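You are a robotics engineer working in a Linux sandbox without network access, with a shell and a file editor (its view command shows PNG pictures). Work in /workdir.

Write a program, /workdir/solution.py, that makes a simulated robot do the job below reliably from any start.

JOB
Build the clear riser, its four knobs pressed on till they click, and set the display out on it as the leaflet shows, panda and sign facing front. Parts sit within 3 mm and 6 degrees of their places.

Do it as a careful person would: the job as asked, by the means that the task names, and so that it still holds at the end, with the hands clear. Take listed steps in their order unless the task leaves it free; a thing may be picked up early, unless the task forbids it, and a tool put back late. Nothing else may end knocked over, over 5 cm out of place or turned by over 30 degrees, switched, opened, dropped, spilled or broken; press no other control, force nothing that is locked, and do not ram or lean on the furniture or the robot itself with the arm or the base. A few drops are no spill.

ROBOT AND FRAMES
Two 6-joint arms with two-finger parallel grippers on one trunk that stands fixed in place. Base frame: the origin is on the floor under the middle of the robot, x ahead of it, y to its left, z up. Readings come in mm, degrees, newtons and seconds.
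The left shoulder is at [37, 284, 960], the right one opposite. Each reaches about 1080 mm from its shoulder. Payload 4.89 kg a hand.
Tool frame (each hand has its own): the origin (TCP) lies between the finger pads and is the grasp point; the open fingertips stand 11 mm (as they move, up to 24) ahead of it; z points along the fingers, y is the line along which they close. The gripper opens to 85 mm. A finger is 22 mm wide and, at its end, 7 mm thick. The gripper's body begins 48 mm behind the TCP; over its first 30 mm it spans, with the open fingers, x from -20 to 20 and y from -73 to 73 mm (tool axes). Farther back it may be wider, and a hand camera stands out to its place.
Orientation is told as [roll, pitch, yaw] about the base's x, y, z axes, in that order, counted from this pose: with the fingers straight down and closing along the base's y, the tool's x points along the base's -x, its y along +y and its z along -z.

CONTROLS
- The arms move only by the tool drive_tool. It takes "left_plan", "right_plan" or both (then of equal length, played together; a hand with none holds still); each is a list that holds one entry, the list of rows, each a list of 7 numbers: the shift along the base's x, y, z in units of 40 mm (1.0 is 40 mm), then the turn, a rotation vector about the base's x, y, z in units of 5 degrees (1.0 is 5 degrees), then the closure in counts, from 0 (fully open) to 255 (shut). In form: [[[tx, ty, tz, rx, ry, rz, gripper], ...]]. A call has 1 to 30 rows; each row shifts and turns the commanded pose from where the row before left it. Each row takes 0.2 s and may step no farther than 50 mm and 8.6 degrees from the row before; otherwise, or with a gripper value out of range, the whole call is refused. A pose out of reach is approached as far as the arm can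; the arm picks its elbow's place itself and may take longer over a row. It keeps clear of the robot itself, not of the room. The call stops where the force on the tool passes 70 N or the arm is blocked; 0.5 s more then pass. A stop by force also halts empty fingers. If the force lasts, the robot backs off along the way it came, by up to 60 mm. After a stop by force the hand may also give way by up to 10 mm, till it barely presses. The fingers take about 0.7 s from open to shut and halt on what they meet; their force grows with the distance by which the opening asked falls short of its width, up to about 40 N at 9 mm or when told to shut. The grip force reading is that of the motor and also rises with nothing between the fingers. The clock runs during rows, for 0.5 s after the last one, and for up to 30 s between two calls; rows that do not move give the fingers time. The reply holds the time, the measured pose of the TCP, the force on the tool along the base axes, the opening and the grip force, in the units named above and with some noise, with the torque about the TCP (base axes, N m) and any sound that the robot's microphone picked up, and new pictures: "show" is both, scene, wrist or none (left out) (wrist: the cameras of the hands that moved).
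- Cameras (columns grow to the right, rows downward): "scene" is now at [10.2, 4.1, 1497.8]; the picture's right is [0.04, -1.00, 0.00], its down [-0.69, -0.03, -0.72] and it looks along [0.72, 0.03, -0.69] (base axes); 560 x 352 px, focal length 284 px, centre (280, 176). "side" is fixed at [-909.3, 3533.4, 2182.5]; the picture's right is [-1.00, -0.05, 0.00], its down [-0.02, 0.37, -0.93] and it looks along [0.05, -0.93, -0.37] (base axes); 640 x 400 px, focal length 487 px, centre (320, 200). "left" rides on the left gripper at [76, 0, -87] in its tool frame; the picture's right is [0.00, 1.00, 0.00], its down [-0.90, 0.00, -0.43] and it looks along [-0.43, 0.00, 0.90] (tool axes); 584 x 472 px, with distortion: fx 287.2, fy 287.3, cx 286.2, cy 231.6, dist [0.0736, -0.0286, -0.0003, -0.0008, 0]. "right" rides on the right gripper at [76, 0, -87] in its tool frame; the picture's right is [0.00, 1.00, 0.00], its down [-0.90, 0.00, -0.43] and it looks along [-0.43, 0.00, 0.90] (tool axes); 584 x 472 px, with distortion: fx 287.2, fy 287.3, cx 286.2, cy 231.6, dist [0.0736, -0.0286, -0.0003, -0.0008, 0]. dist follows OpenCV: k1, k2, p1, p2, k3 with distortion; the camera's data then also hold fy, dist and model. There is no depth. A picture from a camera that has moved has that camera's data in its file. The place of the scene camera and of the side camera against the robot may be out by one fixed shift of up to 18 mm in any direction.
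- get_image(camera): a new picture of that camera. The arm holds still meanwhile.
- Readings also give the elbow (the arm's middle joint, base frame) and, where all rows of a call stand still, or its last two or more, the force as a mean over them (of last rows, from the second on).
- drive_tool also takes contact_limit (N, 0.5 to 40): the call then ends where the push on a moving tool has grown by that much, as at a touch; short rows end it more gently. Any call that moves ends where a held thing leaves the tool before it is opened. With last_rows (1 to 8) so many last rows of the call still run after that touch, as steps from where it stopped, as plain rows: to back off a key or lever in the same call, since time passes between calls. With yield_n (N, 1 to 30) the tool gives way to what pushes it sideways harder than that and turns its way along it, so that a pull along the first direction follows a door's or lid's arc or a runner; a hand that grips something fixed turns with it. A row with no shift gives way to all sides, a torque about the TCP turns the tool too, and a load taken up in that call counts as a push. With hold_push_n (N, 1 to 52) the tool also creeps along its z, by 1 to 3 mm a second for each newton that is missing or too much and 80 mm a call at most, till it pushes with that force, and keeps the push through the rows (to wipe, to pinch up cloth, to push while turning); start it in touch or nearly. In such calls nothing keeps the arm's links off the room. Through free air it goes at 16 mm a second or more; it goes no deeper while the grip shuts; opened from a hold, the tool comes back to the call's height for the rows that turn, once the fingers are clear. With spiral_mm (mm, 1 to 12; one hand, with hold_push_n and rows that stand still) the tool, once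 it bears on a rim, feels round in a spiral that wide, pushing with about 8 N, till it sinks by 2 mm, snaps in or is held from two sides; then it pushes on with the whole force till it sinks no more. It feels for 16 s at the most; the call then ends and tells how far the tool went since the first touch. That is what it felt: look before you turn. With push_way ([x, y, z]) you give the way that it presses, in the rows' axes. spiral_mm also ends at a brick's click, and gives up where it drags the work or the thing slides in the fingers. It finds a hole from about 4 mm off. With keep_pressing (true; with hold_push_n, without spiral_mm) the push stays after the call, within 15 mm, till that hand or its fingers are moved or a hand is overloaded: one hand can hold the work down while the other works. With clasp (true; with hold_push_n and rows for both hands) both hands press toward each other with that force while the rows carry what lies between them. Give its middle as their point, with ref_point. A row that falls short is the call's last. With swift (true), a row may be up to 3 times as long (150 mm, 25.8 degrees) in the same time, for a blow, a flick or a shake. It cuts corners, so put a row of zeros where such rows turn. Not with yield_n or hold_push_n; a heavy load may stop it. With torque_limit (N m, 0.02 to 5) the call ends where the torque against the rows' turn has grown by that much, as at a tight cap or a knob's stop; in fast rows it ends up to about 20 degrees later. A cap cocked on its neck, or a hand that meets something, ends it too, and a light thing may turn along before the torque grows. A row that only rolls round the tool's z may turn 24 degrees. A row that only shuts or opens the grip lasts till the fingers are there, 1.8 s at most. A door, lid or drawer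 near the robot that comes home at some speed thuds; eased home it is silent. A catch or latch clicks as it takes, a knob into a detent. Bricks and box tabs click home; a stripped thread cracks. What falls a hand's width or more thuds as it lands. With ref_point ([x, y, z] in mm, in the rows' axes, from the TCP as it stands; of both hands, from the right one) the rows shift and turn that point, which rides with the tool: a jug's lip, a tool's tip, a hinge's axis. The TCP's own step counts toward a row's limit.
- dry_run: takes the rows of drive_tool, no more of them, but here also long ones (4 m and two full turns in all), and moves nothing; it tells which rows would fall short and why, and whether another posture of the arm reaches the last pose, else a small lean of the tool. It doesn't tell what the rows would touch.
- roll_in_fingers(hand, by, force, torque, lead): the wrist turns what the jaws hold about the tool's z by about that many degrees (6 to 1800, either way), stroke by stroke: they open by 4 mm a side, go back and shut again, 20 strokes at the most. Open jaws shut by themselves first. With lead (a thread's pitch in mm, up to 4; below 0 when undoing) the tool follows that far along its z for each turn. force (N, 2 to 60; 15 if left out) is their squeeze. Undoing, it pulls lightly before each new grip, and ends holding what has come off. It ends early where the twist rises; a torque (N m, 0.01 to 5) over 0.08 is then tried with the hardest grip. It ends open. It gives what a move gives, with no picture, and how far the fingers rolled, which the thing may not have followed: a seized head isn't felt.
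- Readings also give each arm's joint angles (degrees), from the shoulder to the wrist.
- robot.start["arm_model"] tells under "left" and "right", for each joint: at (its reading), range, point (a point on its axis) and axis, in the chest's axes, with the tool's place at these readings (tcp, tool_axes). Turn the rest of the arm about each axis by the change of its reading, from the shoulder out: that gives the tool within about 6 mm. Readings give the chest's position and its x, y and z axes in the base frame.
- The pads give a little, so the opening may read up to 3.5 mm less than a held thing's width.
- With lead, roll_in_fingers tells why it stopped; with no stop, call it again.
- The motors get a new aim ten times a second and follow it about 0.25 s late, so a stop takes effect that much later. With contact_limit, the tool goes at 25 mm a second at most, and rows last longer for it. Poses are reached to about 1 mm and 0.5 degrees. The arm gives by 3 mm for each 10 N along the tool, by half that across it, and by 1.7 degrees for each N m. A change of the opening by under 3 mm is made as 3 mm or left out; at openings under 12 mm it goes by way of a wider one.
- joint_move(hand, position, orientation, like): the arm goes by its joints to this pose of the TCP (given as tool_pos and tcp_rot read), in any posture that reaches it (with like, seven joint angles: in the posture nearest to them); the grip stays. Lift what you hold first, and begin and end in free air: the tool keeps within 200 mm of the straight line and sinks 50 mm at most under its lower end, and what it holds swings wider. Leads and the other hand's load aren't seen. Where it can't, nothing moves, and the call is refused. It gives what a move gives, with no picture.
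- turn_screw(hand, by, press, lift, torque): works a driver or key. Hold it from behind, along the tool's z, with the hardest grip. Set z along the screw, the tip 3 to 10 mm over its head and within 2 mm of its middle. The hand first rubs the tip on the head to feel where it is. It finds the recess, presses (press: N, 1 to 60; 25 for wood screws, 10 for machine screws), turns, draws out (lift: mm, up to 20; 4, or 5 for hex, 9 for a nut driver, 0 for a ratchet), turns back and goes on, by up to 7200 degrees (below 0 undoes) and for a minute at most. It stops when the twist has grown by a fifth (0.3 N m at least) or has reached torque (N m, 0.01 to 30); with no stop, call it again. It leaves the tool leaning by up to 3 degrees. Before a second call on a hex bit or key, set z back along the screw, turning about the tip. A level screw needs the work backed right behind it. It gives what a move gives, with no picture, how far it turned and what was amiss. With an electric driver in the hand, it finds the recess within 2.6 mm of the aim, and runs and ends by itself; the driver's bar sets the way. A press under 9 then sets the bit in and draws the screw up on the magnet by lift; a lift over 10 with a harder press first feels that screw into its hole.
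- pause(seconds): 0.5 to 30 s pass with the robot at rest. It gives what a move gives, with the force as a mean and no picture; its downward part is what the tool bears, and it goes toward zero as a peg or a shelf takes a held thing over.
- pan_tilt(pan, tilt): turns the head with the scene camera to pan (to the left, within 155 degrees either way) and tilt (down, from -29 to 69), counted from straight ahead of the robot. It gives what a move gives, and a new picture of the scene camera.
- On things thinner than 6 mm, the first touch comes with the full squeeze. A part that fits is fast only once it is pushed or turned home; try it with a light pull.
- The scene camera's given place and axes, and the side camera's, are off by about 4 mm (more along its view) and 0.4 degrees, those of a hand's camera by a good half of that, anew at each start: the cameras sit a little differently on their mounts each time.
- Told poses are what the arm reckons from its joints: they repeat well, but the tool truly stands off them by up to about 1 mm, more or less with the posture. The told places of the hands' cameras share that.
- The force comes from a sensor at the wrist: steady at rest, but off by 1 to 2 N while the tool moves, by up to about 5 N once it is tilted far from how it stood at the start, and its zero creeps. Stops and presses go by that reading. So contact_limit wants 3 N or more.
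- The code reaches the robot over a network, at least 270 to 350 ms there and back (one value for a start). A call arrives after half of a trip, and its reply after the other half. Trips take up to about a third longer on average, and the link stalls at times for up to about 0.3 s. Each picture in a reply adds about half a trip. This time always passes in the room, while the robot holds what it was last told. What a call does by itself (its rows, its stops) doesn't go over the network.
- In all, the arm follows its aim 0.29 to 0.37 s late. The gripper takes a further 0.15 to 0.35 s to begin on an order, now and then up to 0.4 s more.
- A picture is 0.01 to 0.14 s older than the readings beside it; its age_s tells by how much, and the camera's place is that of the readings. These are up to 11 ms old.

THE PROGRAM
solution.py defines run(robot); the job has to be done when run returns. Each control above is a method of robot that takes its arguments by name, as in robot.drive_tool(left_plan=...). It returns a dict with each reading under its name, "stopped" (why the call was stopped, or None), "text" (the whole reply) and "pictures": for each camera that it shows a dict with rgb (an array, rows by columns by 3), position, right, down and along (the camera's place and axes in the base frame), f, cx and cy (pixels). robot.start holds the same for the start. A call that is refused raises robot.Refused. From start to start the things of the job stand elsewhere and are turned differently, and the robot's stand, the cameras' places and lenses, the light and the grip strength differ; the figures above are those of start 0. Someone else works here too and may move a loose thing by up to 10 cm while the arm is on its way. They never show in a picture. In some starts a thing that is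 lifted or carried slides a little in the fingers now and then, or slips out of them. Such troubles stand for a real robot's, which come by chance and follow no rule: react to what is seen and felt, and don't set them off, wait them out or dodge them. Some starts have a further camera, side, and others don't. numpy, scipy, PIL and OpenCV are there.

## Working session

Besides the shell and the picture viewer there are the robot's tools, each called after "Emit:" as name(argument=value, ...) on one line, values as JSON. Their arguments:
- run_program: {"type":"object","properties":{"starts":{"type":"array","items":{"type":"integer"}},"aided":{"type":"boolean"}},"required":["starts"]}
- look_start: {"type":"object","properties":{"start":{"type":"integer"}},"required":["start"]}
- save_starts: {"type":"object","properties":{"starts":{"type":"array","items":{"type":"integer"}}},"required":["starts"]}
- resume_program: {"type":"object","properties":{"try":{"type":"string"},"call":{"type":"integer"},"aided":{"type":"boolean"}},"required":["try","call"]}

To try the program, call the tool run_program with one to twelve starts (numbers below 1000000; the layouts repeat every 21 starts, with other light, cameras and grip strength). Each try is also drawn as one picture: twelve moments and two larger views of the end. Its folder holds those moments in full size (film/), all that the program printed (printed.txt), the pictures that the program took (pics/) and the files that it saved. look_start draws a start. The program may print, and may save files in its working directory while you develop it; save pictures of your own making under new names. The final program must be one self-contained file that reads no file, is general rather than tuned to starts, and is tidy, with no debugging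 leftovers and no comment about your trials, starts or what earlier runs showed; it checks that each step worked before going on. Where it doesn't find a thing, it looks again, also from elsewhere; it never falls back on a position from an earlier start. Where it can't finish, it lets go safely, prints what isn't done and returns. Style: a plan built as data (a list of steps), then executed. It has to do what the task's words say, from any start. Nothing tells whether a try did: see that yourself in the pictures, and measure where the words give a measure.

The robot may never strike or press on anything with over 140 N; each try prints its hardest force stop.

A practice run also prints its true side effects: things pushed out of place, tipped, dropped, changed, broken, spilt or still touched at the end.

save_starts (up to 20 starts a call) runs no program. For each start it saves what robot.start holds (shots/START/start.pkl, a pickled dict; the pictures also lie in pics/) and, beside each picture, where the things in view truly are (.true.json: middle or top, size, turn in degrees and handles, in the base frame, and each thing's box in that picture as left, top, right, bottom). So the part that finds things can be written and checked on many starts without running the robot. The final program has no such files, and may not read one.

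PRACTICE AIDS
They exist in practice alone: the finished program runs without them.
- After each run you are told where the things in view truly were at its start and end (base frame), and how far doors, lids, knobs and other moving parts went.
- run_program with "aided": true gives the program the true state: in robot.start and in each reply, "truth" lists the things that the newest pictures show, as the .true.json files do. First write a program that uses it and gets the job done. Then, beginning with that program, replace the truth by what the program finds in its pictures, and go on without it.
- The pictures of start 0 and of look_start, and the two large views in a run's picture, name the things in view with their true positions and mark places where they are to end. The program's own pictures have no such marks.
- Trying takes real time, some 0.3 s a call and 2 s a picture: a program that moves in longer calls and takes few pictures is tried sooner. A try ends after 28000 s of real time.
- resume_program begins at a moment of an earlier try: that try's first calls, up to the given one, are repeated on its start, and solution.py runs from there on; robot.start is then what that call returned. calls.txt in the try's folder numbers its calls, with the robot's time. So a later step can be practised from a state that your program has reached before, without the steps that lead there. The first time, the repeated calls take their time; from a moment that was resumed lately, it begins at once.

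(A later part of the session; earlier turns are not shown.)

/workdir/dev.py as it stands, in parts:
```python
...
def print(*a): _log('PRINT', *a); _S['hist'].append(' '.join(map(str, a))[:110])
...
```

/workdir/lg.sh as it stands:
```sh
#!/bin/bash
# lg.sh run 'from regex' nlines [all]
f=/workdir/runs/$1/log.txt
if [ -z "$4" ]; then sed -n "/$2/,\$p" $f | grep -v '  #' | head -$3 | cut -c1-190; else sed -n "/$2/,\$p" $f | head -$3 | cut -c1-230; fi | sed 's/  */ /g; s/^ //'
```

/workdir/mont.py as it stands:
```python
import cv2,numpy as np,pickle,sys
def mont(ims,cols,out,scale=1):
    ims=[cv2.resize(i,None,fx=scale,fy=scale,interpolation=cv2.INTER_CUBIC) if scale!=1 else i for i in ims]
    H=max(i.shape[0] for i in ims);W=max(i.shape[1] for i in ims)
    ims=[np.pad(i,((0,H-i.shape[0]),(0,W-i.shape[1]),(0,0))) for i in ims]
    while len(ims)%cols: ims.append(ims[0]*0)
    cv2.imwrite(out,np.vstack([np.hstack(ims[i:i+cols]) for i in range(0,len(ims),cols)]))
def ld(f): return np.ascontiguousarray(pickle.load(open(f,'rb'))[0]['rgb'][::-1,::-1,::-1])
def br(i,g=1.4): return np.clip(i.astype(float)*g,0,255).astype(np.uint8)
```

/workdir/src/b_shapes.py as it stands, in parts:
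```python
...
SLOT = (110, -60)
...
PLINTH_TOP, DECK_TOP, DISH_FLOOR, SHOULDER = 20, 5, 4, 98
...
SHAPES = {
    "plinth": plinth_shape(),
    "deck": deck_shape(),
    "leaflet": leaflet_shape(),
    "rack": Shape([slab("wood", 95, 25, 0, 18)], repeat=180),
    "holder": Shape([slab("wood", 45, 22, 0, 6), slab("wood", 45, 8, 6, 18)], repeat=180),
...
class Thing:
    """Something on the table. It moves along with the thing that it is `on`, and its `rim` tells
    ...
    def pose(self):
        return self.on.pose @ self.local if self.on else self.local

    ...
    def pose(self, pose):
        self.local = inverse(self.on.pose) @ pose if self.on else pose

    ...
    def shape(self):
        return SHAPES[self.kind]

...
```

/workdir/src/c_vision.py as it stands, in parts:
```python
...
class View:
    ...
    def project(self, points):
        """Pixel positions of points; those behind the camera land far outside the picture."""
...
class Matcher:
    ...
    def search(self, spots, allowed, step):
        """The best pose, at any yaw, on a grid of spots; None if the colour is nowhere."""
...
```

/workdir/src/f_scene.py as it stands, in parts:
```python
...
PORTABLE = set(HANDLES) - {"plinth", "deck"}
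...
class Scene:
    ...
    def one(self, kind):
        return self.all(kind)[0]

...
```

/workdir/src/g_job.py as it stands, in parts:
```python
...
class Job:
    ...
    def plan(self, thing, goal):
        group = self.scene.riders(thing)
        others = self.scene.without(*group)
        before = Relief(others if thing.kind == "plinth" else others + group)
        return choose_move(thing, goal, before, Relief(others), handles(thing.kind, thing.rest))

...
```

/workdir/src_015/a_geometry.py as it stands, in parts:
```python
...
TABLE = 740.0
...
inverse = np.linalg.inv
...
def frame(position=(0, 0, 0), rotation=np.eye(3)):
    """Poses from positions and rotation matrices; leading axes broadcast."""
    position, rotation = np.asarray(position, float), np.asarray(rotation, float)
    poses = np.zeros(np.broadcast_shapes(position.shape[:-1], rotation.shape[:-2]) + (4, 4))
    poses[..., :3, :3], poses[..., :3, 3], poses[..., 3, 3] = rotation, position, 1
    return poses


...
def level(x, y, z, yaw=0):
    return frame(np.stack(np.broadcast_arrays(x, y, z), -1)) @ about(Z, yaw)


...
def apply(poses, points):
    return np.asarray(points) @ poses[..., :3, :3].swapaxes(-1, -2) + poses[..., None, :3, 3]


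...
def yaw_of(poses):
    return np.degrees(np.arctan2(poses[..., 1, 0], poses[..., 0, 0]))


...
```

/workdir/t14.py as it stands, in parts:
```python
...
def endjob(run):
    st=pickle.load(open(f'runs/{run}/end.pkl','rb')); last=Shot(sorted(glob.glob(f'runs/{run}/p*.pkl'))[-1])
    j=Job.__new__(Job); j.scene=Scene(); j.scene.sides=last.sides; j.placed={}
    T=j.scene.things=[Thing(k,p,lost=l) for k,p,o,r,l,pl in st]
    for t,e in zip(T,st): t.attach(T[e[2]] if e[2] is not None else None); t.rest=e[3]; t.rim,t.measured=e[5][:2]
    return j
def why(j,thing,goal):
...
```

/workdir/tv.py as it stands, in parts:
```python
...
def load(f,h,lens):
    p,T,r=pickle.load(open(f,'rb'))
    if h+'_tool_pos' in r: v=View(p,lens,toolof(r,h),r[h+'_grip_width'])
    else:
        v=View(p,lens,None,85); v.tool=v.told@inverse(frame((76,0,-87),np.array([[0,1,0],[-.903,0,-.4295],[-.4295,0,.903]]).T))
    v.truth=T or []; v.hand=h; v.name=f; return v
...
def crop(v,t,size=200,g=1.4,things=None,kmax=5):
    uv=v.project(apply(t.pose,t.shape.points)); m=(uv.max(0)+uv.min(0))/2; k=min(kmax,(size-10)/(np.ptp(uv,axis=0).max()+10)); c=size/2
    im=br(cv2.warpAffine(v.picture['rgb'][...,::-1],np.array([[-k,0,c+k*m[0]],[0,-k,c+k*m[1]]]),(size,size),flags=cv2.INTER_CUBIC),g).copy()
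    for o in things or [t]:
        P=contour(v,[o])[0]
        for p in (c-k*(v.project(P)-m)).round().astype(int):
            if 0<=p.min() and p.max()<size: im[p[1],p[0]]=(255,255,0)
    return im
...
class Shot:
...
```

```bash
cd /workdir && cat t14.py; grep -v '  #' runs/017_start18/log.txt | sed -n '/STEP draw the plinth/,/STEP set the blue/p' | grep -v ' look p\|confirm.*True' | cut -c1-175 | sed 's/  */ /g'; ./lg.sh 017_start4 'STEP stand the sign' 40 | grep -v ' look p' | cut -c1-170
```

```text
from tv import *
def endjob(run):
    st=pickle.load(open(f'runs/{run}/end.pkl','rb')); last=Shot(sorted(glob.glob(f'runs/{run}/p*.pkl'))[-1])
    j=Job.__new__(Job); j.scene=Scene(); j.scene.sides=last.sides; j.placed={}
    T=j.scene.things=[Thing(k,p,lost=l) for k,p,o,r,l,pl in st]
    for t,e in zip(T,st): t.attach(T[e[2]] if e[2] is not None else None); t.rest=e[3]; t.rim,t.measured=e[5][:2]
    return j
def why(j,thing,goal):
    others=j.scene.without(*j.scene.riders(thing)); after=Relief(others); before=Relief(j.scene.without())
    for side in (1,-1):
        for h in handles(thing.kind,thing.rest):
            poses,cost=grasps(thing.shape,h)
            for nm,P,R,op in (('leave',(goal@poses)[np.arange(0,360,thing.shape.repeat)%h.turns==0],after,h.width+h.gap),('take',thing.pose@poses,before,h.width+h.gap)):
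                P=P.reshape(-1,4,4); spare,roll,_=posture(side,raised(P,20)); ok=(spare>3)&(abs(roll)<163)&(tilt_of(P@DOWN)<58)&(abs(P[:,2,1])<.2)
                if not ok.any(): print(side,nm,'unreachable spare %.0f'%spare.max(), 'roll',roll[spare>3][:8]); continue
                S=gripper_skin(round(min(op,OPEN))); ov=R.overlap(P[ok],S,0); b=P[ok][ov.argmin()]
                w=apply(b,S[:,:3]); c=R.cells(w); d=R.heights[S[:,3].astype(int)//2,c[:,0],c[:,1]]-w[:,2]
                print(side,nm,'n',ok.sum(),'best overlap %.1f'%ov.min(),'lean %.0f'%tilt_of(b@DOWN),'at',S[d.argmax()],'world',w[d.argmax()])
if __name__=='__main__':
    for r in ('015_start1','015_start2'):
        j=endjob(r); d=j.scene.one('dish'); print(r,place_of(d.pose),yaw_of(d.pose))
        for y in (29,0): why(j,j.scene.one('truffle'),d.pose@level(0,y,DISH_FLOOR))
    j=endjob('015_start16'); print(16); why(j,j.scene.one('deck'),j.scene.one('plinth').pose@level(0,35.5,105))
    j=endjob('015_start3'); t=j.scene.one('green tub'); print(3,t.rest,t.centre); why(j,t,level(900,-300,TABLE))
 132.1 STEP draw the plinth within reach call 58
 132.1 plan green tub upright [883.5 -71.6 740. ] -> [ 950. -250. 740.] R c0.9 w58 o73 | lean 5 roll -33 spare 49 | lean 5 roll 2 spare 38 1.1s
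 188.6 identify green tub True upright [ 950.7 -250.3 740. ] 89.7 err [-0.3 0.7 -0. ] yaw -0.3 tilt 0.0/0 1.1s
 188.6 plan blue tin upright [864.4 253.6 740. ] -> [780. 350. 740.] L c0.3 w36 o51 | lean 0 roll 2 spare 104 | lean 0 roll -5 spare 203 0.6s
 201.9 confirm blue tin False n 22 share 0.12 like 0.06 [864.4 253.6 740. ] 0.0 err [-36.6 -54.4 -0.2] yaw -0.0 tilt 0.0/0
 205.0 confirm blue tin False n 12 share 0.12 like 0.00 [864.4 253.6 740. ] 0.0 err [-36.6 -54.4 -0.2] yaw -0.0 tilt 0.0/0
 205.0 PRINT draw the plinth within reach: the blue tin is not where it was; trying again
 217.7 discover blue tin True upside down like 0.30 [899.7 308.3 801.5] 180.0 err [-1.3 0.3 -0.2] yaw -0.0 tilt 180.0/0 0.7s
 240.5 identify blue tin True upside down [899.8 308.2 801.5] 180.0 err [-1.2 0.2 -0.2] yaw -0.0 tilt 180.0/0 1.0s
 240.5 plan dish upright [ 868.4 -189.2 740. ] -> [ 650. -360. 740.] R c2.9 w56 o71 | lean 0 roll -40 spare 99 | lean 0 roll -7 spare 353 0.4s
 300.9 identify dish True upright [ 649.2 -359.6 740. ] 90.2 err [0.2 0.4 0. ] yaw 0.2 tilt 0.0/0 1.2s
 300.9 plan plinth upright [1010.6 111.2 740. ] -> [800.7 50. 740. ] L c4.8 w36 o52 | lean 15 roll 101 spare 13 | lean 15 roll 11 spare 126 0.5s
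 334.2 STEP measure the plinth call 126
 340.6 STEP stand post 1 in the plinth call 130
 340.6 plan post upright [933.9 368.4 745. ] -> [867.6 222.9 747. ] L c0.3 w15 o30 | lean 0 roll -45 spare 46 | lean 0 roll -36 spare 90 0.7s
 384.9 STEP stand post 2 in the plinth call 151
 384.9 plan post upright [930.3 416.1 745. ] -> [ 894.5 -101.9 747. ] L c3.7 w15 o30 | lean 20 roll 44 spare 103 | lean 20 roll -1 spare 20 0.5s
 422.9 STEP stand post 3 in the plinth call 164
 422.9 plan post upright [925.8 464. 745. ] -> [792.2 216.8 747. ] L c0.4 w15 o30 | lean 0 roll 69 spare 54 | lean 0 roll 70 spare 161 0.6s
 458.2 STEP stand post 4 in the plinth call 176
 458.2 plan post upright [920.9 511.2 745. ] -> [ 819. -108.2 747. ] L c1.2 w15 o30 | lean 10 roll -10 spare 100 | lean 10 roll -14 spare 40 0.6s
 518.8 STEP stand the sign in its slot call 201
 518.8 plan sign upright [ 726.6 -253.7 746. ] -> [757.3 -60.3 760. ] R c1.4 w4 o19 | lean 0 roll -99 spare 239 | lean 0 roll -77 spare 139 0.5s
 576.6 STEP set the yellow tin in its socket call 224
 576.6 plan yellow tin upright [932.3 653.3 740. ] -> [738.5 173.4 746. ] L c0.7 w36 o51 | lean 0 roll 21 spare 22 | lean 0 roll -1 spare 204 0.7s
 622.7 STEP set the orange tin in its socket call 239
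 622.7 plan orange tin upright [675.8 536. 740. ] -> [743.4 104.4 746. ] L c0.3 w36 o51 | lean 0 roll -23 spare 301 | lean 0 roll -26 spare 173 0.8s
 660.5 STEP set the blue tin in its socket call 253
379.4 STEP stand the sign in its slot call 151
379.4 plan sign upright [ 662.1 -200.5 746. ] -> [745.8 0.2 760. ] R c0.9 w4 o19 | lean 0 roll -58 spare 286 | lean 0 roll -69 spare 119 0.4s
390.7 confirm sign in holder True n 286 share 0.60 like 0.48 [ 661.3 -201.5 740. ] 65.3 no truth
402.9 PRINT stand the sign in its slot: the sign slipped out of the fingers; trying again
420.6 discover sign True lying 90 like 0.70 [ 758.4 -141.3 742. ] -99.7 no truth 0.6s
443.8 identify sign True lying 90 [ 696.5 -127.8 742. ] 75.4 err [ 0.5 -1.4 -9. ] yaw -179.6 tilt 90.0/90 1.3s
443.8 plan sign lying 90 [ 696.5 -127.8 742. ] -> [ 920. -190. 742.] R c0.5 w60 o75 | lean 0 roll -63 spare 204 | lean 0 roll 4 spare 43 0.3s
443.8 plan sign lying 90 [ 696.5 -127.8 742. ] -> [ 890. -220. 742.] R c0.4 w60 o75 | lean 0 roll -63 spare 204 | lean 0 roll -86 spare 43 0.3s
443.8 plan sign lying 90 [ 696.5 -127.8 742. ] -> [ 920. -250. 742.] R c1.5 w60 o75 | lean 0 roll 117 spare 204 | lean 0 roll 4 spare 43 0.3s
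443.8 plan sign lying 90 [ 696.5 -127.8 742. ] -> [ 950. -220. 742.] R c1.7 w60 o75 | lean 0 roll -63 spare 204 | lean 0 roll 94 spare 43 0.4s
443.8 plan sign lying 90 [ 696.5 -127.8 742. ] -> [ 850. -340. 742.] R c0.4 w60 o75 | lean 0 roll -63 spare 204 | lean 0 roll -6 spare 136 0.2s
443.8 plan sign lying 90 [ 696.5 -127.8 742. ] -> [ 820. -370. 742.] R c0.6 w60 o75 | lean 0 roll -63 spare 204 | lean 0 roll -96 spare 136 0.2s
443.8 plan sign lying 90 [ 696.5 -127.8 742. ] -> [ 850. -400. 742.] R c1.6 w60 o75 | lean 0 roll 117 spare 204 | lean 0 roll -6 spare 136 0.2s
443.8 plan sign lying 90 [ 696.5 -127.8 742. ] -> [ 880. -370. 742.] R c1.2 w60 o75 | lean 0 roll -63 spare 204 | lean 0 roll 84 spare 136 0.2s
443.8 plan sign lying 90 [ 696.5 -127.8 742. ] -> [650. 400. 742.] L c1.3 w60 o75 | lean 0 roll 106 spare 59 | lean 0 roll -8 spare 338 0.3s
443.8 plan sign lying 90 [ 696.5 -127.8 742. ] -> [620. 370. 742.] L c0.7 w60 o75 | lean 0 roll -74 spare 59 | lean 0 roll -98 spare 338 0.3s
443.8 plan sign lying 90 [ 696.5 -127.8 742. ] -> [650. 340. 742.] L c0.6 w60 o75 | lean 0 roll -74 spare 59 | lean 0 roll -8 spare 338 0.3s
443.8 plan sign lying 90 [ 696.5 -127.8 742. ] -> [680. 370. 742.] L c1.3 w60 o75 | lean 0 roll -74 spare 59 | lean 0 roll 82 spare 338 0.3s
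443.8 plan sign lying 90 [ 696.5 -127.8 742. ] -> [860. 400. 742.] L c1.3 w60 o75 | lean 0 roll 106 spare 59 | lean 0 roll -6 spare 125 0.3s
443.8 plan sign lying 90 [ 696.5 -127.8 742. ] -> [830. 370. 742.] L c0.6 w60 o75 | lean 0 roll -74 spare 59 | lean 0 roll -96 spare 125 0.2s
443.8 plan sign lying 90 [ 696.5 -127.8 742. ] -> [860. 340. 742.] L c0.6 w60 o75 | lean 0 roll -74 spare 59 | lean 0 roll -6 spare 125 0.3s
443.8 plan sign lying 90 [ 696.5 -127.8 742. ] -> [890. 370. 742.] L c2.2 w60 o75 | lean 0 roll 106 spare 59 | lean 0 roll -96 spare 125 0.4s
443.8 plan sign lying 90 [ 696.5 -127.8 742. ] -> [650. 590. 742.] L c1.4 w60 o75 | lean 0 roll 106 spare 59 | lean 0 roll -26 spare 324 0.3s
443.8 plan sign lying 90 [ 696.5 -127.8 742. ] -> [620. 560. 742.] L c0.9 w60 o75 | lean 0 roll 106 spare 59 | lean 0 roll 64 spare 324 0.3s
443.8 plan sign lying 90 [ 696.5 -127.8 742. ] -> [650. 530. 742.] L c0.4 w60 o75 | lean 0 roll -74 spare 59 | lean 0 roll -26 spare 324 0.3s
443.8 plan sign lying 90 [ 696.5 -127.8 742. ] -> [680. 560. 742.] L c1.1 w60 o75 | lean 0 roll -74 spare 59 | lean 0 roll 64 spare 324 0.3s
443.8 plan sign lying 90 [ 696.5 -127.8 742. ] -> [650. 470. 742.] L c1.3 w60 o75 | lean 0 roll 106 spare 59 | lean 0 roll -15 spare 340 0.3s
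443.8 plan sign lying 90 [ 696.5 -127.8 742. ] -> [620. 440. 742.] L c3.5 w60 o75 | lean 20 roll -67 spare 19 | lean 20 roll -97 spare 338 0.2s
443.8 plan sign lying 90 [ 696.5 -127.8 742. ] -> [650. 410. 742.] L c0.5 w60 o75 | lean 0 roll -74 spare 59 | lean 0 roll -15 spare 340 0.3s
443.8 plan sign lying 90 [ 696.5 -127.8 742. ] -> [680. 440. 742.] L c4.7 w60 o75 | lean 20 roll 101 spare 93 | lean 20 roll -97 spare 338 0.3s
443.8 plan sign lying 90 [ 696.5 -127.8 742. ] -> [680. 660. 742.] L c1.4 w60 o75 | lean 0 roll 106 spare 59 | lean 0 roll -31 spare 275 0.3s
443.8 plan sign lying 90 [ 696.5 -127.8 742. ] -> [650. 630. 742.] L c0.9 w60 o75 | lean 0 roll 106 spare 59 | lean 0 roll 59 spare 275 0.3s
```

```bash
cd /workdir && cat drop.py tumb.py | cut -c1-220; python - <<'E'
from t14 import *
j=endjob('017_start18'); t=j.scene.one('blue tin'); print(t.rest,t.centre,yaw_of(t.pose),t.shape.rests); why(j,t,level(770,360,TABLE)); print(j.plan(t,level(770,360,TABLE)))
j=endjob('017_start4'); t=j.scene.one('sign'); print(t.rest,t.centre,t.pose.round(2),t.shape.rests); why(j,t,j.scene.one('plinth').pose@level(*SLOT,PLINTH_TOP))
f=sorted(glob.glob('runs/017_start4/p*examine*'))[-4:]; S=[Shot(x) for x in f]; print([o for o in S[0].truth if 'sign' in o['name']])
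mont([crop(s.view,t,260,kmax=2.2,things=[t]) for s in S],4,'v/a.png')
E
```

```text
# ---- test only: fumble on purpose, to practise the recovery
_FUMBLED = set(); _rng = np.random.default_rng(int(_time.time() * 1000) % 100000)
_FUMBLE = dict(knob=1, truffle=1)
_go = Hand.go
def _fumble(hand, poses, stride=30):
    t = hand.held
    if t and stride == 20 and t not in _FUMBLED and _rng.random() < _FUMBLE.get(t.kind.split()[-1], 0):
        _FUMBLED.add(t); rows = hand.rows(poses, stride); k = int(_rng.integers(2, 6))
        hand.play(rows[:k])
        if t.kind in ('knob', 'truffle') or _S.get('tilt'):
            hand.play(hand.rows([raised(hand.tool, 10) @ about(Y, _rng.choice([-1, 1]) * _rng.uniform(25, 50))], 20))
        _log('FUMBLE', t.kind, place_of(t.pose)); asked = hand.asked; hand.held = None
        hand.asked = min(hand.opening + 10, OPEN); hand.play([np.zeros(6)] * 3); hand.asked = asked; hand.held = t; hand.play([np.zeros(6)] * 4)
    _FUMBLED.add(t) if t and stride == 20 else 0
    _go(hand, poses, stride)
Hand.go = _fumble

# ---- test only: move tumblers about on the table, with fumbles, to collect pictures
def _shuffle(job, kind, i):
    t = job.scene.all(kind)[i]
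    if t in _FUMBLED and t.rest == 'upright' and t.on is None and not t.lost: return True
    if _S.get('tries', {}).get((kind, i), 0) > 3: return True
    _S.setdefault('tries', {})[kind, i] = _S.get('tries', {}).get((kind, i), 0) + 1
    job.carry(t, *job.relay(t, None, [Thing('knob', t.pose)] if t not in _FUMBLED else []))
    return False
PLAN[3:] = [Step(f'shuffle {k} {i}', _shuffle, (k, i)) for k, i in [('knob', 0), ('truffle', 0), ('knob', 1), ('truffle', 1), ('knob', 2), ('truffle', 2), ('knob', 3)]]
lying 0 [760.8 329.7 758. ] -171.6267305233485 ['upright', 'upside down', 'lying 0']
1 leave unreachable spare 311 roll [91.2 91.3 90.8 90.9 90.6 90.7 90.5 90.5]
1 take n 1386 best overlap -19.8 lean 5 at [11.  41.5 16.7  0. ] world [750.8 371.1 759.8]
1 leave n 2349 best overlap -27.2 lean 34 at [ 11.  -28.   22.4   0. ] world [764.9 331.2 767.2]
1 take n 396 best overlap -8.8 lean 0 at [-11.  -28.   22.4   0. ] world [732.9 318.6 748.8]
-1 leave unreachable spare -8 roll []
-1 take unreachable spare 1 roll []
-1 leave n 246 best overlap -26.4 lean 39 at [-11.   28.   22.4   0. ] world [792.9 342.2 766.4]
-1 take n 90 best overlap 60.9 lean 40 at [-60.   23.6 -83.5   6. ] world [784.9 223.7 798.3]
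None
lying 90 [ 725.5 -135.4  742. ] [[   0.2   -0.     1.   696.5]
 [   1.     0.    -0.2 -127.8]
 [  -0.     1.     0.   742. ]
 [   0.     0.     0.     1. ]] ['lying 90', 'lying 270']
1 leave unreachable spare -38 roll []
1 take n 132 best overlap -3.0 lean 0 at [-11.  -40.5  17.2   0. ] world [ 767.5 -134.9  743. ]
1 leave unreachable spare -35 roll []
1 take n 60 best overlap -3.2 lean 0 at [-11.  -49.5  11.    0. ] world [ 723.7 -186.   743.2]
-1 leave unreachable spare -46 roll []
-1 take n 198 best overlap -3.0 lean 0 at [-11.  -40.5  17.2   0. ] world [ 767.5 -134.9  743. ]
-1 leave unreachable spare -37 roll []
-1 take n 174 best overlap -3.2 lean 0 at [-11.  -49.5  11.    0. ] world [ 723.7 -186.   743.2]
[{'name': 'cocoa sign', 'centre': [725.0, -134.0, 751.0], 'size': [80.0, 4.0, 60.0], 'yaw': -105.0, 'tilt': 90, 'foot_top_z': [740.0, 762.0]}]
```

```bash
cd /workdir && python - <<'E'
from t14 import *
def face(v,pose,side=-1):
    x,z=np.meshgrid(np.arange(-45,45,.5),np.arange(65,-5,-.5)); P=apply(pose,np.c_[x.ravel()*-side,np.full(x.size,2*side),z.ravel()]); uv=v.project(P).reshape(*x.shape,2).astype(np.float32)
    return br(cv2.remap(v.picture['rgb'][...,::-1].copy(),uv[...,0],uv[...,1],cv2.INTER_CUBIC),1.4)
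j=endjob('017_start4'); t=j.scene.one('sign')
S=[Shot(x) for x in sorted(glob.glob('runs/017_start4/p*examine*'))[-4:]]
ims=[cv2.resize(crop(s.view,t,240,kmax=2.2,things=[t]),(240,240)) for s in S]
F=[]
for r in ('017_start2','017_start9','017_start14','017_start18','017_start21'):
    for f in sorted(glob.glob(f'runs/{r}/p*check*')):
        s=Shot(f)
        if 'sign' in s.step: F.append(face(s.view,s.scene.one('sign').pose)); break
row=np.hstack(F); top=np.hstack(ims); row=cv2.resize(row,(960,149)); cv2.imwrite('v/a.png',np.vstack([top,row]))
E
```

```text
(no output)
```

View /workdir/v/a.png

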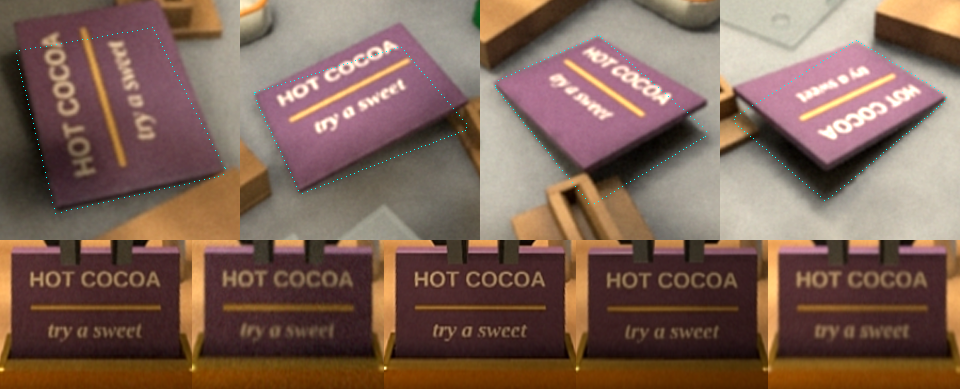

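```bash
cd /workdir && python - <<'E'
from tv import *
import collections
C=collections.defaultdict(set)
for f in glob.glob('runs/01[3-7]_start*/p*examine*.pkl'):
    d=pickle.load(open(f,'rb'))
    for o in d['truth']:
        if o.get('tilt',0)>4 and 'leaf' not in o['name']: C[o['name']].add((f.split('/')[1][1:].replace('start',''),o['tilt'],round(o['centre'][2]-740)))
for k,v in C.items(): print(k,sorted(v,key=lambda e:e[1]))
for k in PORTABLE: print(k,SHAPES[k].rests, end='; ')
E
grep -h identify runs/014_start*/log.txt runs/017_start14/log.txt runs/017_start9/log.txt| grep 'truffle' | awk '{$1="";print}' | cut -c1-120
```

```text
foil truffle [('17_16', 17, 146), ('17_16', 17, 126), ('17_16', 17, 147), ('17_16', 18, 230), ('17_16', 18, 236), ('17_16', 18, 126), ('17_14', 18, 240), ('17_16', 18, 147), ('17_16', 18, 110), ('17_16', 18, 235), ('17_16', 18, 146), ('17_16', 18, 219), ('17_16', 18, 225), ('17_2', 18, 128), ('17_16', 18, 109), ('17_16', 18, 237), ('17_14', 18, 241), ('17_16', 18, 127), ('17_16', 18, 218), ('17_14', 19, 242), ('17_14', 19, 240), ('17_2', 20, 128), ('17_16', 90, 11), ('14_0', 90, 11), ('17_16', 90, -76), ('17_14', 96, 10), ('14_6', 96, 10), ('17_14', 149, 10), ('17_14', 150, 10)]
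riser knob [('17_21', 90, 30), ('14_7', 90, 10), ('14_0', 90, 10), ('14_6', 90, 10), ('14_6', 180, 9)]
panda ornament [('15_0', 99, 21)]
roast sample tin [('17_18', 89, 18)]
oblong sweet dish [('17_14', 17, 244), ('17_14', 18, 244), ('17_2', 18, 129), ('17_14', 18, 243), ('17_2', 20, 129), ('17_16', 180, -77)]
cocoa sign [('15_1', 10, 56), ('17_4', 90, 11)]
riser post [('15_13', 30, 305), ('15_2', 35, 304)]
small cocoa tub [('15_3', 89, 23)]
dish ['upright', 'upside down', 'lying 0']; blue tin ['upright', 'upside down', 'lying 0']; sign ['lying 90', 'lying 270']; red tub ['upright', 'upside down', 'lying 0', 'lying 90']; knob ['upright', 'upside down', 'lying 0']; panda ['upright', 'lying 0', 'lying 45', 'lying 90', 'lying 135', 'lying 180', 'lying 225', 'lying 270', 'lying 315']; post ['lying 0']; orange tin ['upright', 'upside down', 'lying 0']; truffle ['upright', 'upside down', 'lying 0']; yellow tin ['upright', 'upside down', 'lying 0']; green tub ['upright', 'upside down', 'lying 0', 'lying 90'];  identify truffle True upright [ 915.1 -214.9 740. ] 0.0 err [-0.9 0.1 -0.2] yaw -0.0 tilt 0.0/0 0.7s
 identify truffle True on its side [ 886.7 -340.4 750.7] 27.3 err [-0.6 0.1 -0.3] yaw 0.0 tilt 90.0/90 0.7s
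 identify truffle True on its side [ 875.5 -383.2 750.7] 37.5 err [ 0.2 3.7 -0.3] yaw -0.0 tilt 90.0/90 0.7s
 identify truffle True on its side [ 888.3 -379. 750.7] 167.0 err [-1.2 1.2 -0.3] yaw -0.0 tilt 90.0/90 0.7s
 identify truffle True on its side [ 603.9 -319.3 750.7] -18.1 err [-0.8 -0.4 -0.3] yaw -0.0 tilt 90.0/90 0.6s
 identify truffle True upright [ 650.9 -321.4 740. ] 0.0 err [-0.1 -0.4 -0.2] yaw -0.0 tilt 0.0/0 0.7s
 identify truffle True on its side [ 687.8 -288.9 750.7] -102.1 err [-0.3 0.6 0.7] yaw 0.0 tilt 90.0/96 0.6s
 identify truffle True on its side [ 693.4 -300.1 750.7] 153.0 err [-1.3 2.4 0.7] yaw -0.0 tilt 90.0/96 0.7s
 identify truffle True on its side [ 683.5 -250.4 750.7] 111.7 err [-0.1 -0.3 0.7] yaw 0.0 tilt 90.0/96 0.7s
 identify truffle True on its side [ 683.7 -250.7 750.7] 111.8 err [ 0.1 -0.6 0.7] yaw 0.0 tilt 90.0/96 0.6s
 identify truffle True upright [ 703.8 -252. 740. ] 0.0 err [-0.2 0. -0.2] yaw -0.0 tilt 0.0/0 0.6s
 identify truffle True on its side [ 667.2 -568.2 750.7] 89.3 err [ 0.3 -0.5 0.7] yaw -0.0 tilt 90.0/96 0.7s
 identify truffle True on its side [ 666.1 -568.4 750.7] 85.3 err [-0.1 0.3 0.7] yaw 0.0 tilt 90.0/96 0.6s
 identify truffle True on its side [ 666.8 -568.9 750.7] 87.5 err [ 0.2 -0.2 0.7] yaw -0.0 tilt 90.0/96 0.7s
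 identify truffle True on its side [ 666. -568.3 750.7] 88.2 err [0.3 0.5 0.7] yaw -0.0 tilt 90.0/96 0.6s
 identify truffle True upright [ 902.7 -394.5 740. ] 0.0 err [ 0.7 -0.5 -0.2] yaw 0.0 tilt 0.0/0 0.7s
 identify truffle True upright [ 929.8 -249.7 740. ] 0.0 err [ 0.8 -0.7 -0.2] yaw 0.0 tilt 0.0/0 0.6s
 identify truffle True upright [1011.8 -407. 740. ] 0.0 err [-0.2 -1. -0.2] yaw 0.0 tilt 0.0/0 0.6s
 identify truffle True upright [ 798. -312. 740.] 0.0 err [-0. -0. -0.2] yaw -0.0 tilt 0.0/0 1.9s
 identify truffle True lying 0 [646.9 -45. 751.1] -100.3 err [1.4 0.2 0.6] yaw 0.0 tilt 93.0/149 2.1s
 identify truffle True lying 0 [646.9 -42.7 751.1] -114.5 err [0.6 0.1 0.6] yaw 0.0 tilt 93.0/149 1.9s
 identify truffle True lying 0 [658.6 -36.5 751.1] 132.6 err [-2.5 -2.4 0.6] yaw -0.0 tilt 93.0/149 1.7s
 identify truffle True lying 0 [643.5 -48.7 751.1] -146.0 err [-0.3 -0. 0.6] yaw 0.0 tilt 93.0/96 1.9s
 identify truffle True lying 0 [650. -41.4 751.1] 156.6 err [-0.1 -0.2 0.6] yaw -0.0 tilt 93.0/96 2.1s
 identify truffle True upright [650.4 -50.9 740. ] 0.0 err [-0.6 0.1 -0.2] yaw 0.0 tilt 0.0/0 2.0s
 identify truffle False lying 0 [1083.5 -175.4 751.1] -63.7 err [207.8 196. 0.6] yaw 0.0 tilt 93.0/0 0.4s
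 identify truffle False lying 0 [1128.5 -196.8 751.1] -62.5 err [252.7 174.7 0.6] yaw 0.0 tilt 93.0/0 0.3s
 identify truffle False lying 0 [1134. -209.4 751.1] -159.8 err [258.7 147.5 0.6] yaw -0.0 tilt 93.0/0 0.3s
```

```bash
cd /workdir && python - <<'E'
from t14 import *
L=[]
for f in sorted(glob.glob('runs/017_start21/p*.pkl')):
    d=pickle.load(open(f,'rb')); k=[(o['centre'],o.get('tilt')) for o in d['truth'] if 'knob' in o['name'] and o.get('tilt')]
    if k: print(f[-22:],k); L.append(f); c=np.array(k[0][0])
j=endjob('017_start21'); p=j.scene.one('plinth'); print('on plinth',apply(inverse(p.pose),[c]))
ims=[]
for f in sorted(glob.glob('runs/017_start21/p07[678]*.pkl'))+L[:1]:
    s=Shot(f); t=Thing('knob',frame(c-9*Z)); ims.append(crop(s.view,t,240,kmax=1.6,things=[t]))
mont(ims,4,'v/a.png')
E
```

```text
21/p059_set_down_l.pkl [([869.0, 212.0, 900.0], 1)]
t21/p126_examine_l.pkl [([864.0, 177.0, 770.0], 90)]
on plinth [[-126.8   68.3   30. ]]
```

View /workdir/v/a.png

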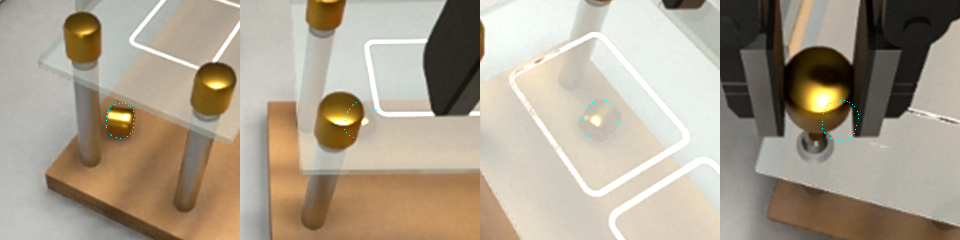

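```bash
cd /workdir && python - <<'E'
import re,glob,numpy as np,collections
R=collections.defaultdict(list)
for f in glob.glob('runs/01[5-7]_start*/log.txt'):
    step=''
    for l in open(f):
        if 'STEP' in l: step=l
        m=re.search(r'confirm (.*?) (True|False) n (\d+) share ([\d.]+) like ([-\d.]+).*err \[(.*?)\] yaw ([-\d.]+)',l)
        if m and 'place the parts' not in step:
            e=np.array(m[6].split(),float); k=m[1].split()[-1]; n,s,li=int(m[3]),float(m[4]),float(m[5])
            ok=np.linalg.norm(e)<3
            if not ok and k in('knob','truffle','post','tin') and np.linalg.norm(e[:2])>20 and s>.6: continue
            R[k,ok].append((n,s,li,m[2][0],f.split('/')[1][1:].replace('start','')))
for k in sorted({k for k,_ in R}):
    g=sorted(R[k,True],key=lambda e:e[1]); b=sorted(R[k,False],key=lambda e:-e[1])
    print(k,len(g),'good lowest:',[e[:4] for e in g[:6]]); print('   bad highest',len(b),[e for e in b[:5]])
E
```

```text
deck 158 good lowest: [(3, 0.16, 0.0, 'F'), (17, 0.2, 0.12, 'F'), (3, 0.23, 0.0, 'F'), (7, 0.27, 0.0, 'F'), (34, 0.32, 0.43, 'T'), (2, 0.33, 0.75, 'F')]
   bad highest 6 [(32, 0.65, 0.71, 'T', '15_0'), (10, 0.53, 0.0, 'T', '15_1'), (64, 0.51, 0.61, 'T', '15_0'), (22, 0.31, 0.72, 'T', '15_1'), (20, 0.26, 0.71, 'F', '15_1')]
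dish 47 good lowest: [(56, 0.6, 0.83, 'T'), (93, 0.62, 0.96, 'T'), (66, 0.62, 0.91, 'T'), (78, 0.65, 0.67, 'T'), (96, 0.65, 0.97, 'T'), (80, 0.67, 1.0, 'T')]
   bad highest 9 [(101, 0.63, 0.95, 'T', '15_2'), (87, 0.49, 0.97, 'T', '15_13'), (49, 0.43, 0.4, 'F', '17_14'), (25, 0.39, 0.41, 'T', '17_2'), (37, 0.37, 0.5, 'T', '17_16')]
holder 9 good lowest: [(229, 0.48, 0.4, 'T'), (257, 0.53, 0.86, 'T'), (185, 0.54, 0.62, 'T'), (180, 0.54, 0.57, 'T'), (274, 0.62, 0.95, 'T'), (271, 0.7, 0.44, 'T')]
   bad highest 1 [(176, 0.53, 0.86, 'T', '15_2')]
knob 20 good lowest: [(29, 0.41, 0.48, 'T'), (44, 0.64, 0.68, 'T'), (20, 0.69, 0.75, 'T'), (43, 0.78, 0.72, 'T'), (31, 0.86, 0.86, 'T'), (39, 0.87, 0.74, 'T')]
   bad highest 5 [(36, 0.56, 0.72, 'T', '15_3'), (30, 0.43, 0.44, 'T', '15_13'), (28, 0.42, 0.54, 'T', '15_13'), (24, 0.39, 0.64, 'T', '15_13'), (8, 0.16, 0.0, 'F', '15_13')]
panda 33 good lowest: [(168, 0.44, 0.72, 'T'), (142, 0.47, 0.7, 'T'), (199, 0.56, 0.81, 'T'), (167, 0.59, 0.73, 'T'), (110, 0.61, 0.62, 'T'), (166, 0.62, 0.72, 'T')]
   bad highest 1 [(47, 0.35, 0.08, 'F', '15_0')]
plinth 441 good lowest: [(61, 0.16, 0.0, 'F'), (62, 0.16, 0.0, 'F'), (64, 0.17, 0.0, 'F'), (70, 0.18, 0.0, 'F'), (93, 0.19, 0.05, 'F'), (118, 0.2, 0.31, 'F')]
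   bad highest 13 [(54, 0.93, -0.98, 'T', '15_2'), (56, 0.92, -0.13, 'T', '15_2'), (159, 0.89, 0.99, 'T', '15_13'), (56, 0.88, -0.03, 'T', '15_13'), (279, 0.76, 0.75, 'T', '15_13')]
post 58 good lowest: [(75, 0.64, 0.21, 'T'), (77, 0.65, 0.29, 'T'), (81, 0.68, 0.27, 'T'), (110, 0.7, 0.26, 'T'), (91, 0.72, 0.35, 'T'), (96, 0.73, 0.51, 'T')]
   bad highest 0 []
rack 6 good lowest: [(581, 0.76, 0.92, 'T'), (416, 0.81, 0.82, 'T'), (214, 0.82, 0.91, 'T'), (226, 0.85, 0.77, 'T'), (252, 0.91, 0.79, 'T'), (780, 0.92, 0.93, 'T')]
   bad highest 0 []
sign 6 good lowest: [(32, 0.74, 0.78, 'T'), (33, 0.75, 0.76, 'T'), (87, 0.76, 0.86, 'T'), (31, 0.78, 0.83, 'T'), (36, 0.84, 0.75, 'T'), (33, 0.89, 0.89, 'T')]
   bad highest 1 [(22, 0.56, 0.74, 'T', '15_1')]
tin 113 good lowest: [(95, 0.33, 0.64, 'T'), (96, 0.4, 0.69, 'T'), (89, 0.41, 0.75, 'T'), (100, 0.41, 0.81, 'T'), (106, 0.42, 0.61, 'T'), (110, 0.44, 0.6, 'T')]
   bad highest 8 [(77, 0.51, 0.81, 'T', '15_13'), (99, 0.47, 0.59, 'T', '15_13'), (109, 0.37, 0.67, 'T', '15_13'), (22, 0.12, 0.06, 'F', '17_18'), (12, 0.12, 0.0, 'F', '17_18')]
truffle 55 good lowest: [(18, 0.44, 0.78, 'T'), (33, 0.63, 0.74, 'T'), (23, 0.64, 0.57, 'T'), (35, 0.64, 0.87, 'T'), (24, 0.65, 0.67, 'T'), (29, 0.67, 0.87, 'T')]
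   bad highest 27 [(34, 0.76, 0.87, 'T', '17_2'), (28, 0.72, 0.81, 'T', '17_2'), (38, 0.7, 0.83, 'T', '17_2'), (29, 0.64, 0.8, 'T', '17_2'), (33, 0.63, 0.83, 'T', '17_2')]
tub 67 good lowest: [(118, 0.5, 0.5, 'T'), (216, 0.66, 0.88, 'T'), (182, 0.69, 0.63, 'T'), (94, 0.71, 0.2, 'T'), (184, 0.74, 0.52, 'T'), (157, 0.75, 0.85, 'T')]
   bad highest 3 [(129, 0.59, 0.78, 'T', '15_2'), (126, 0.55, 0.79, 'T', '15_13'), (109, 0.38, 0.74, 'T', '15_2')]
```

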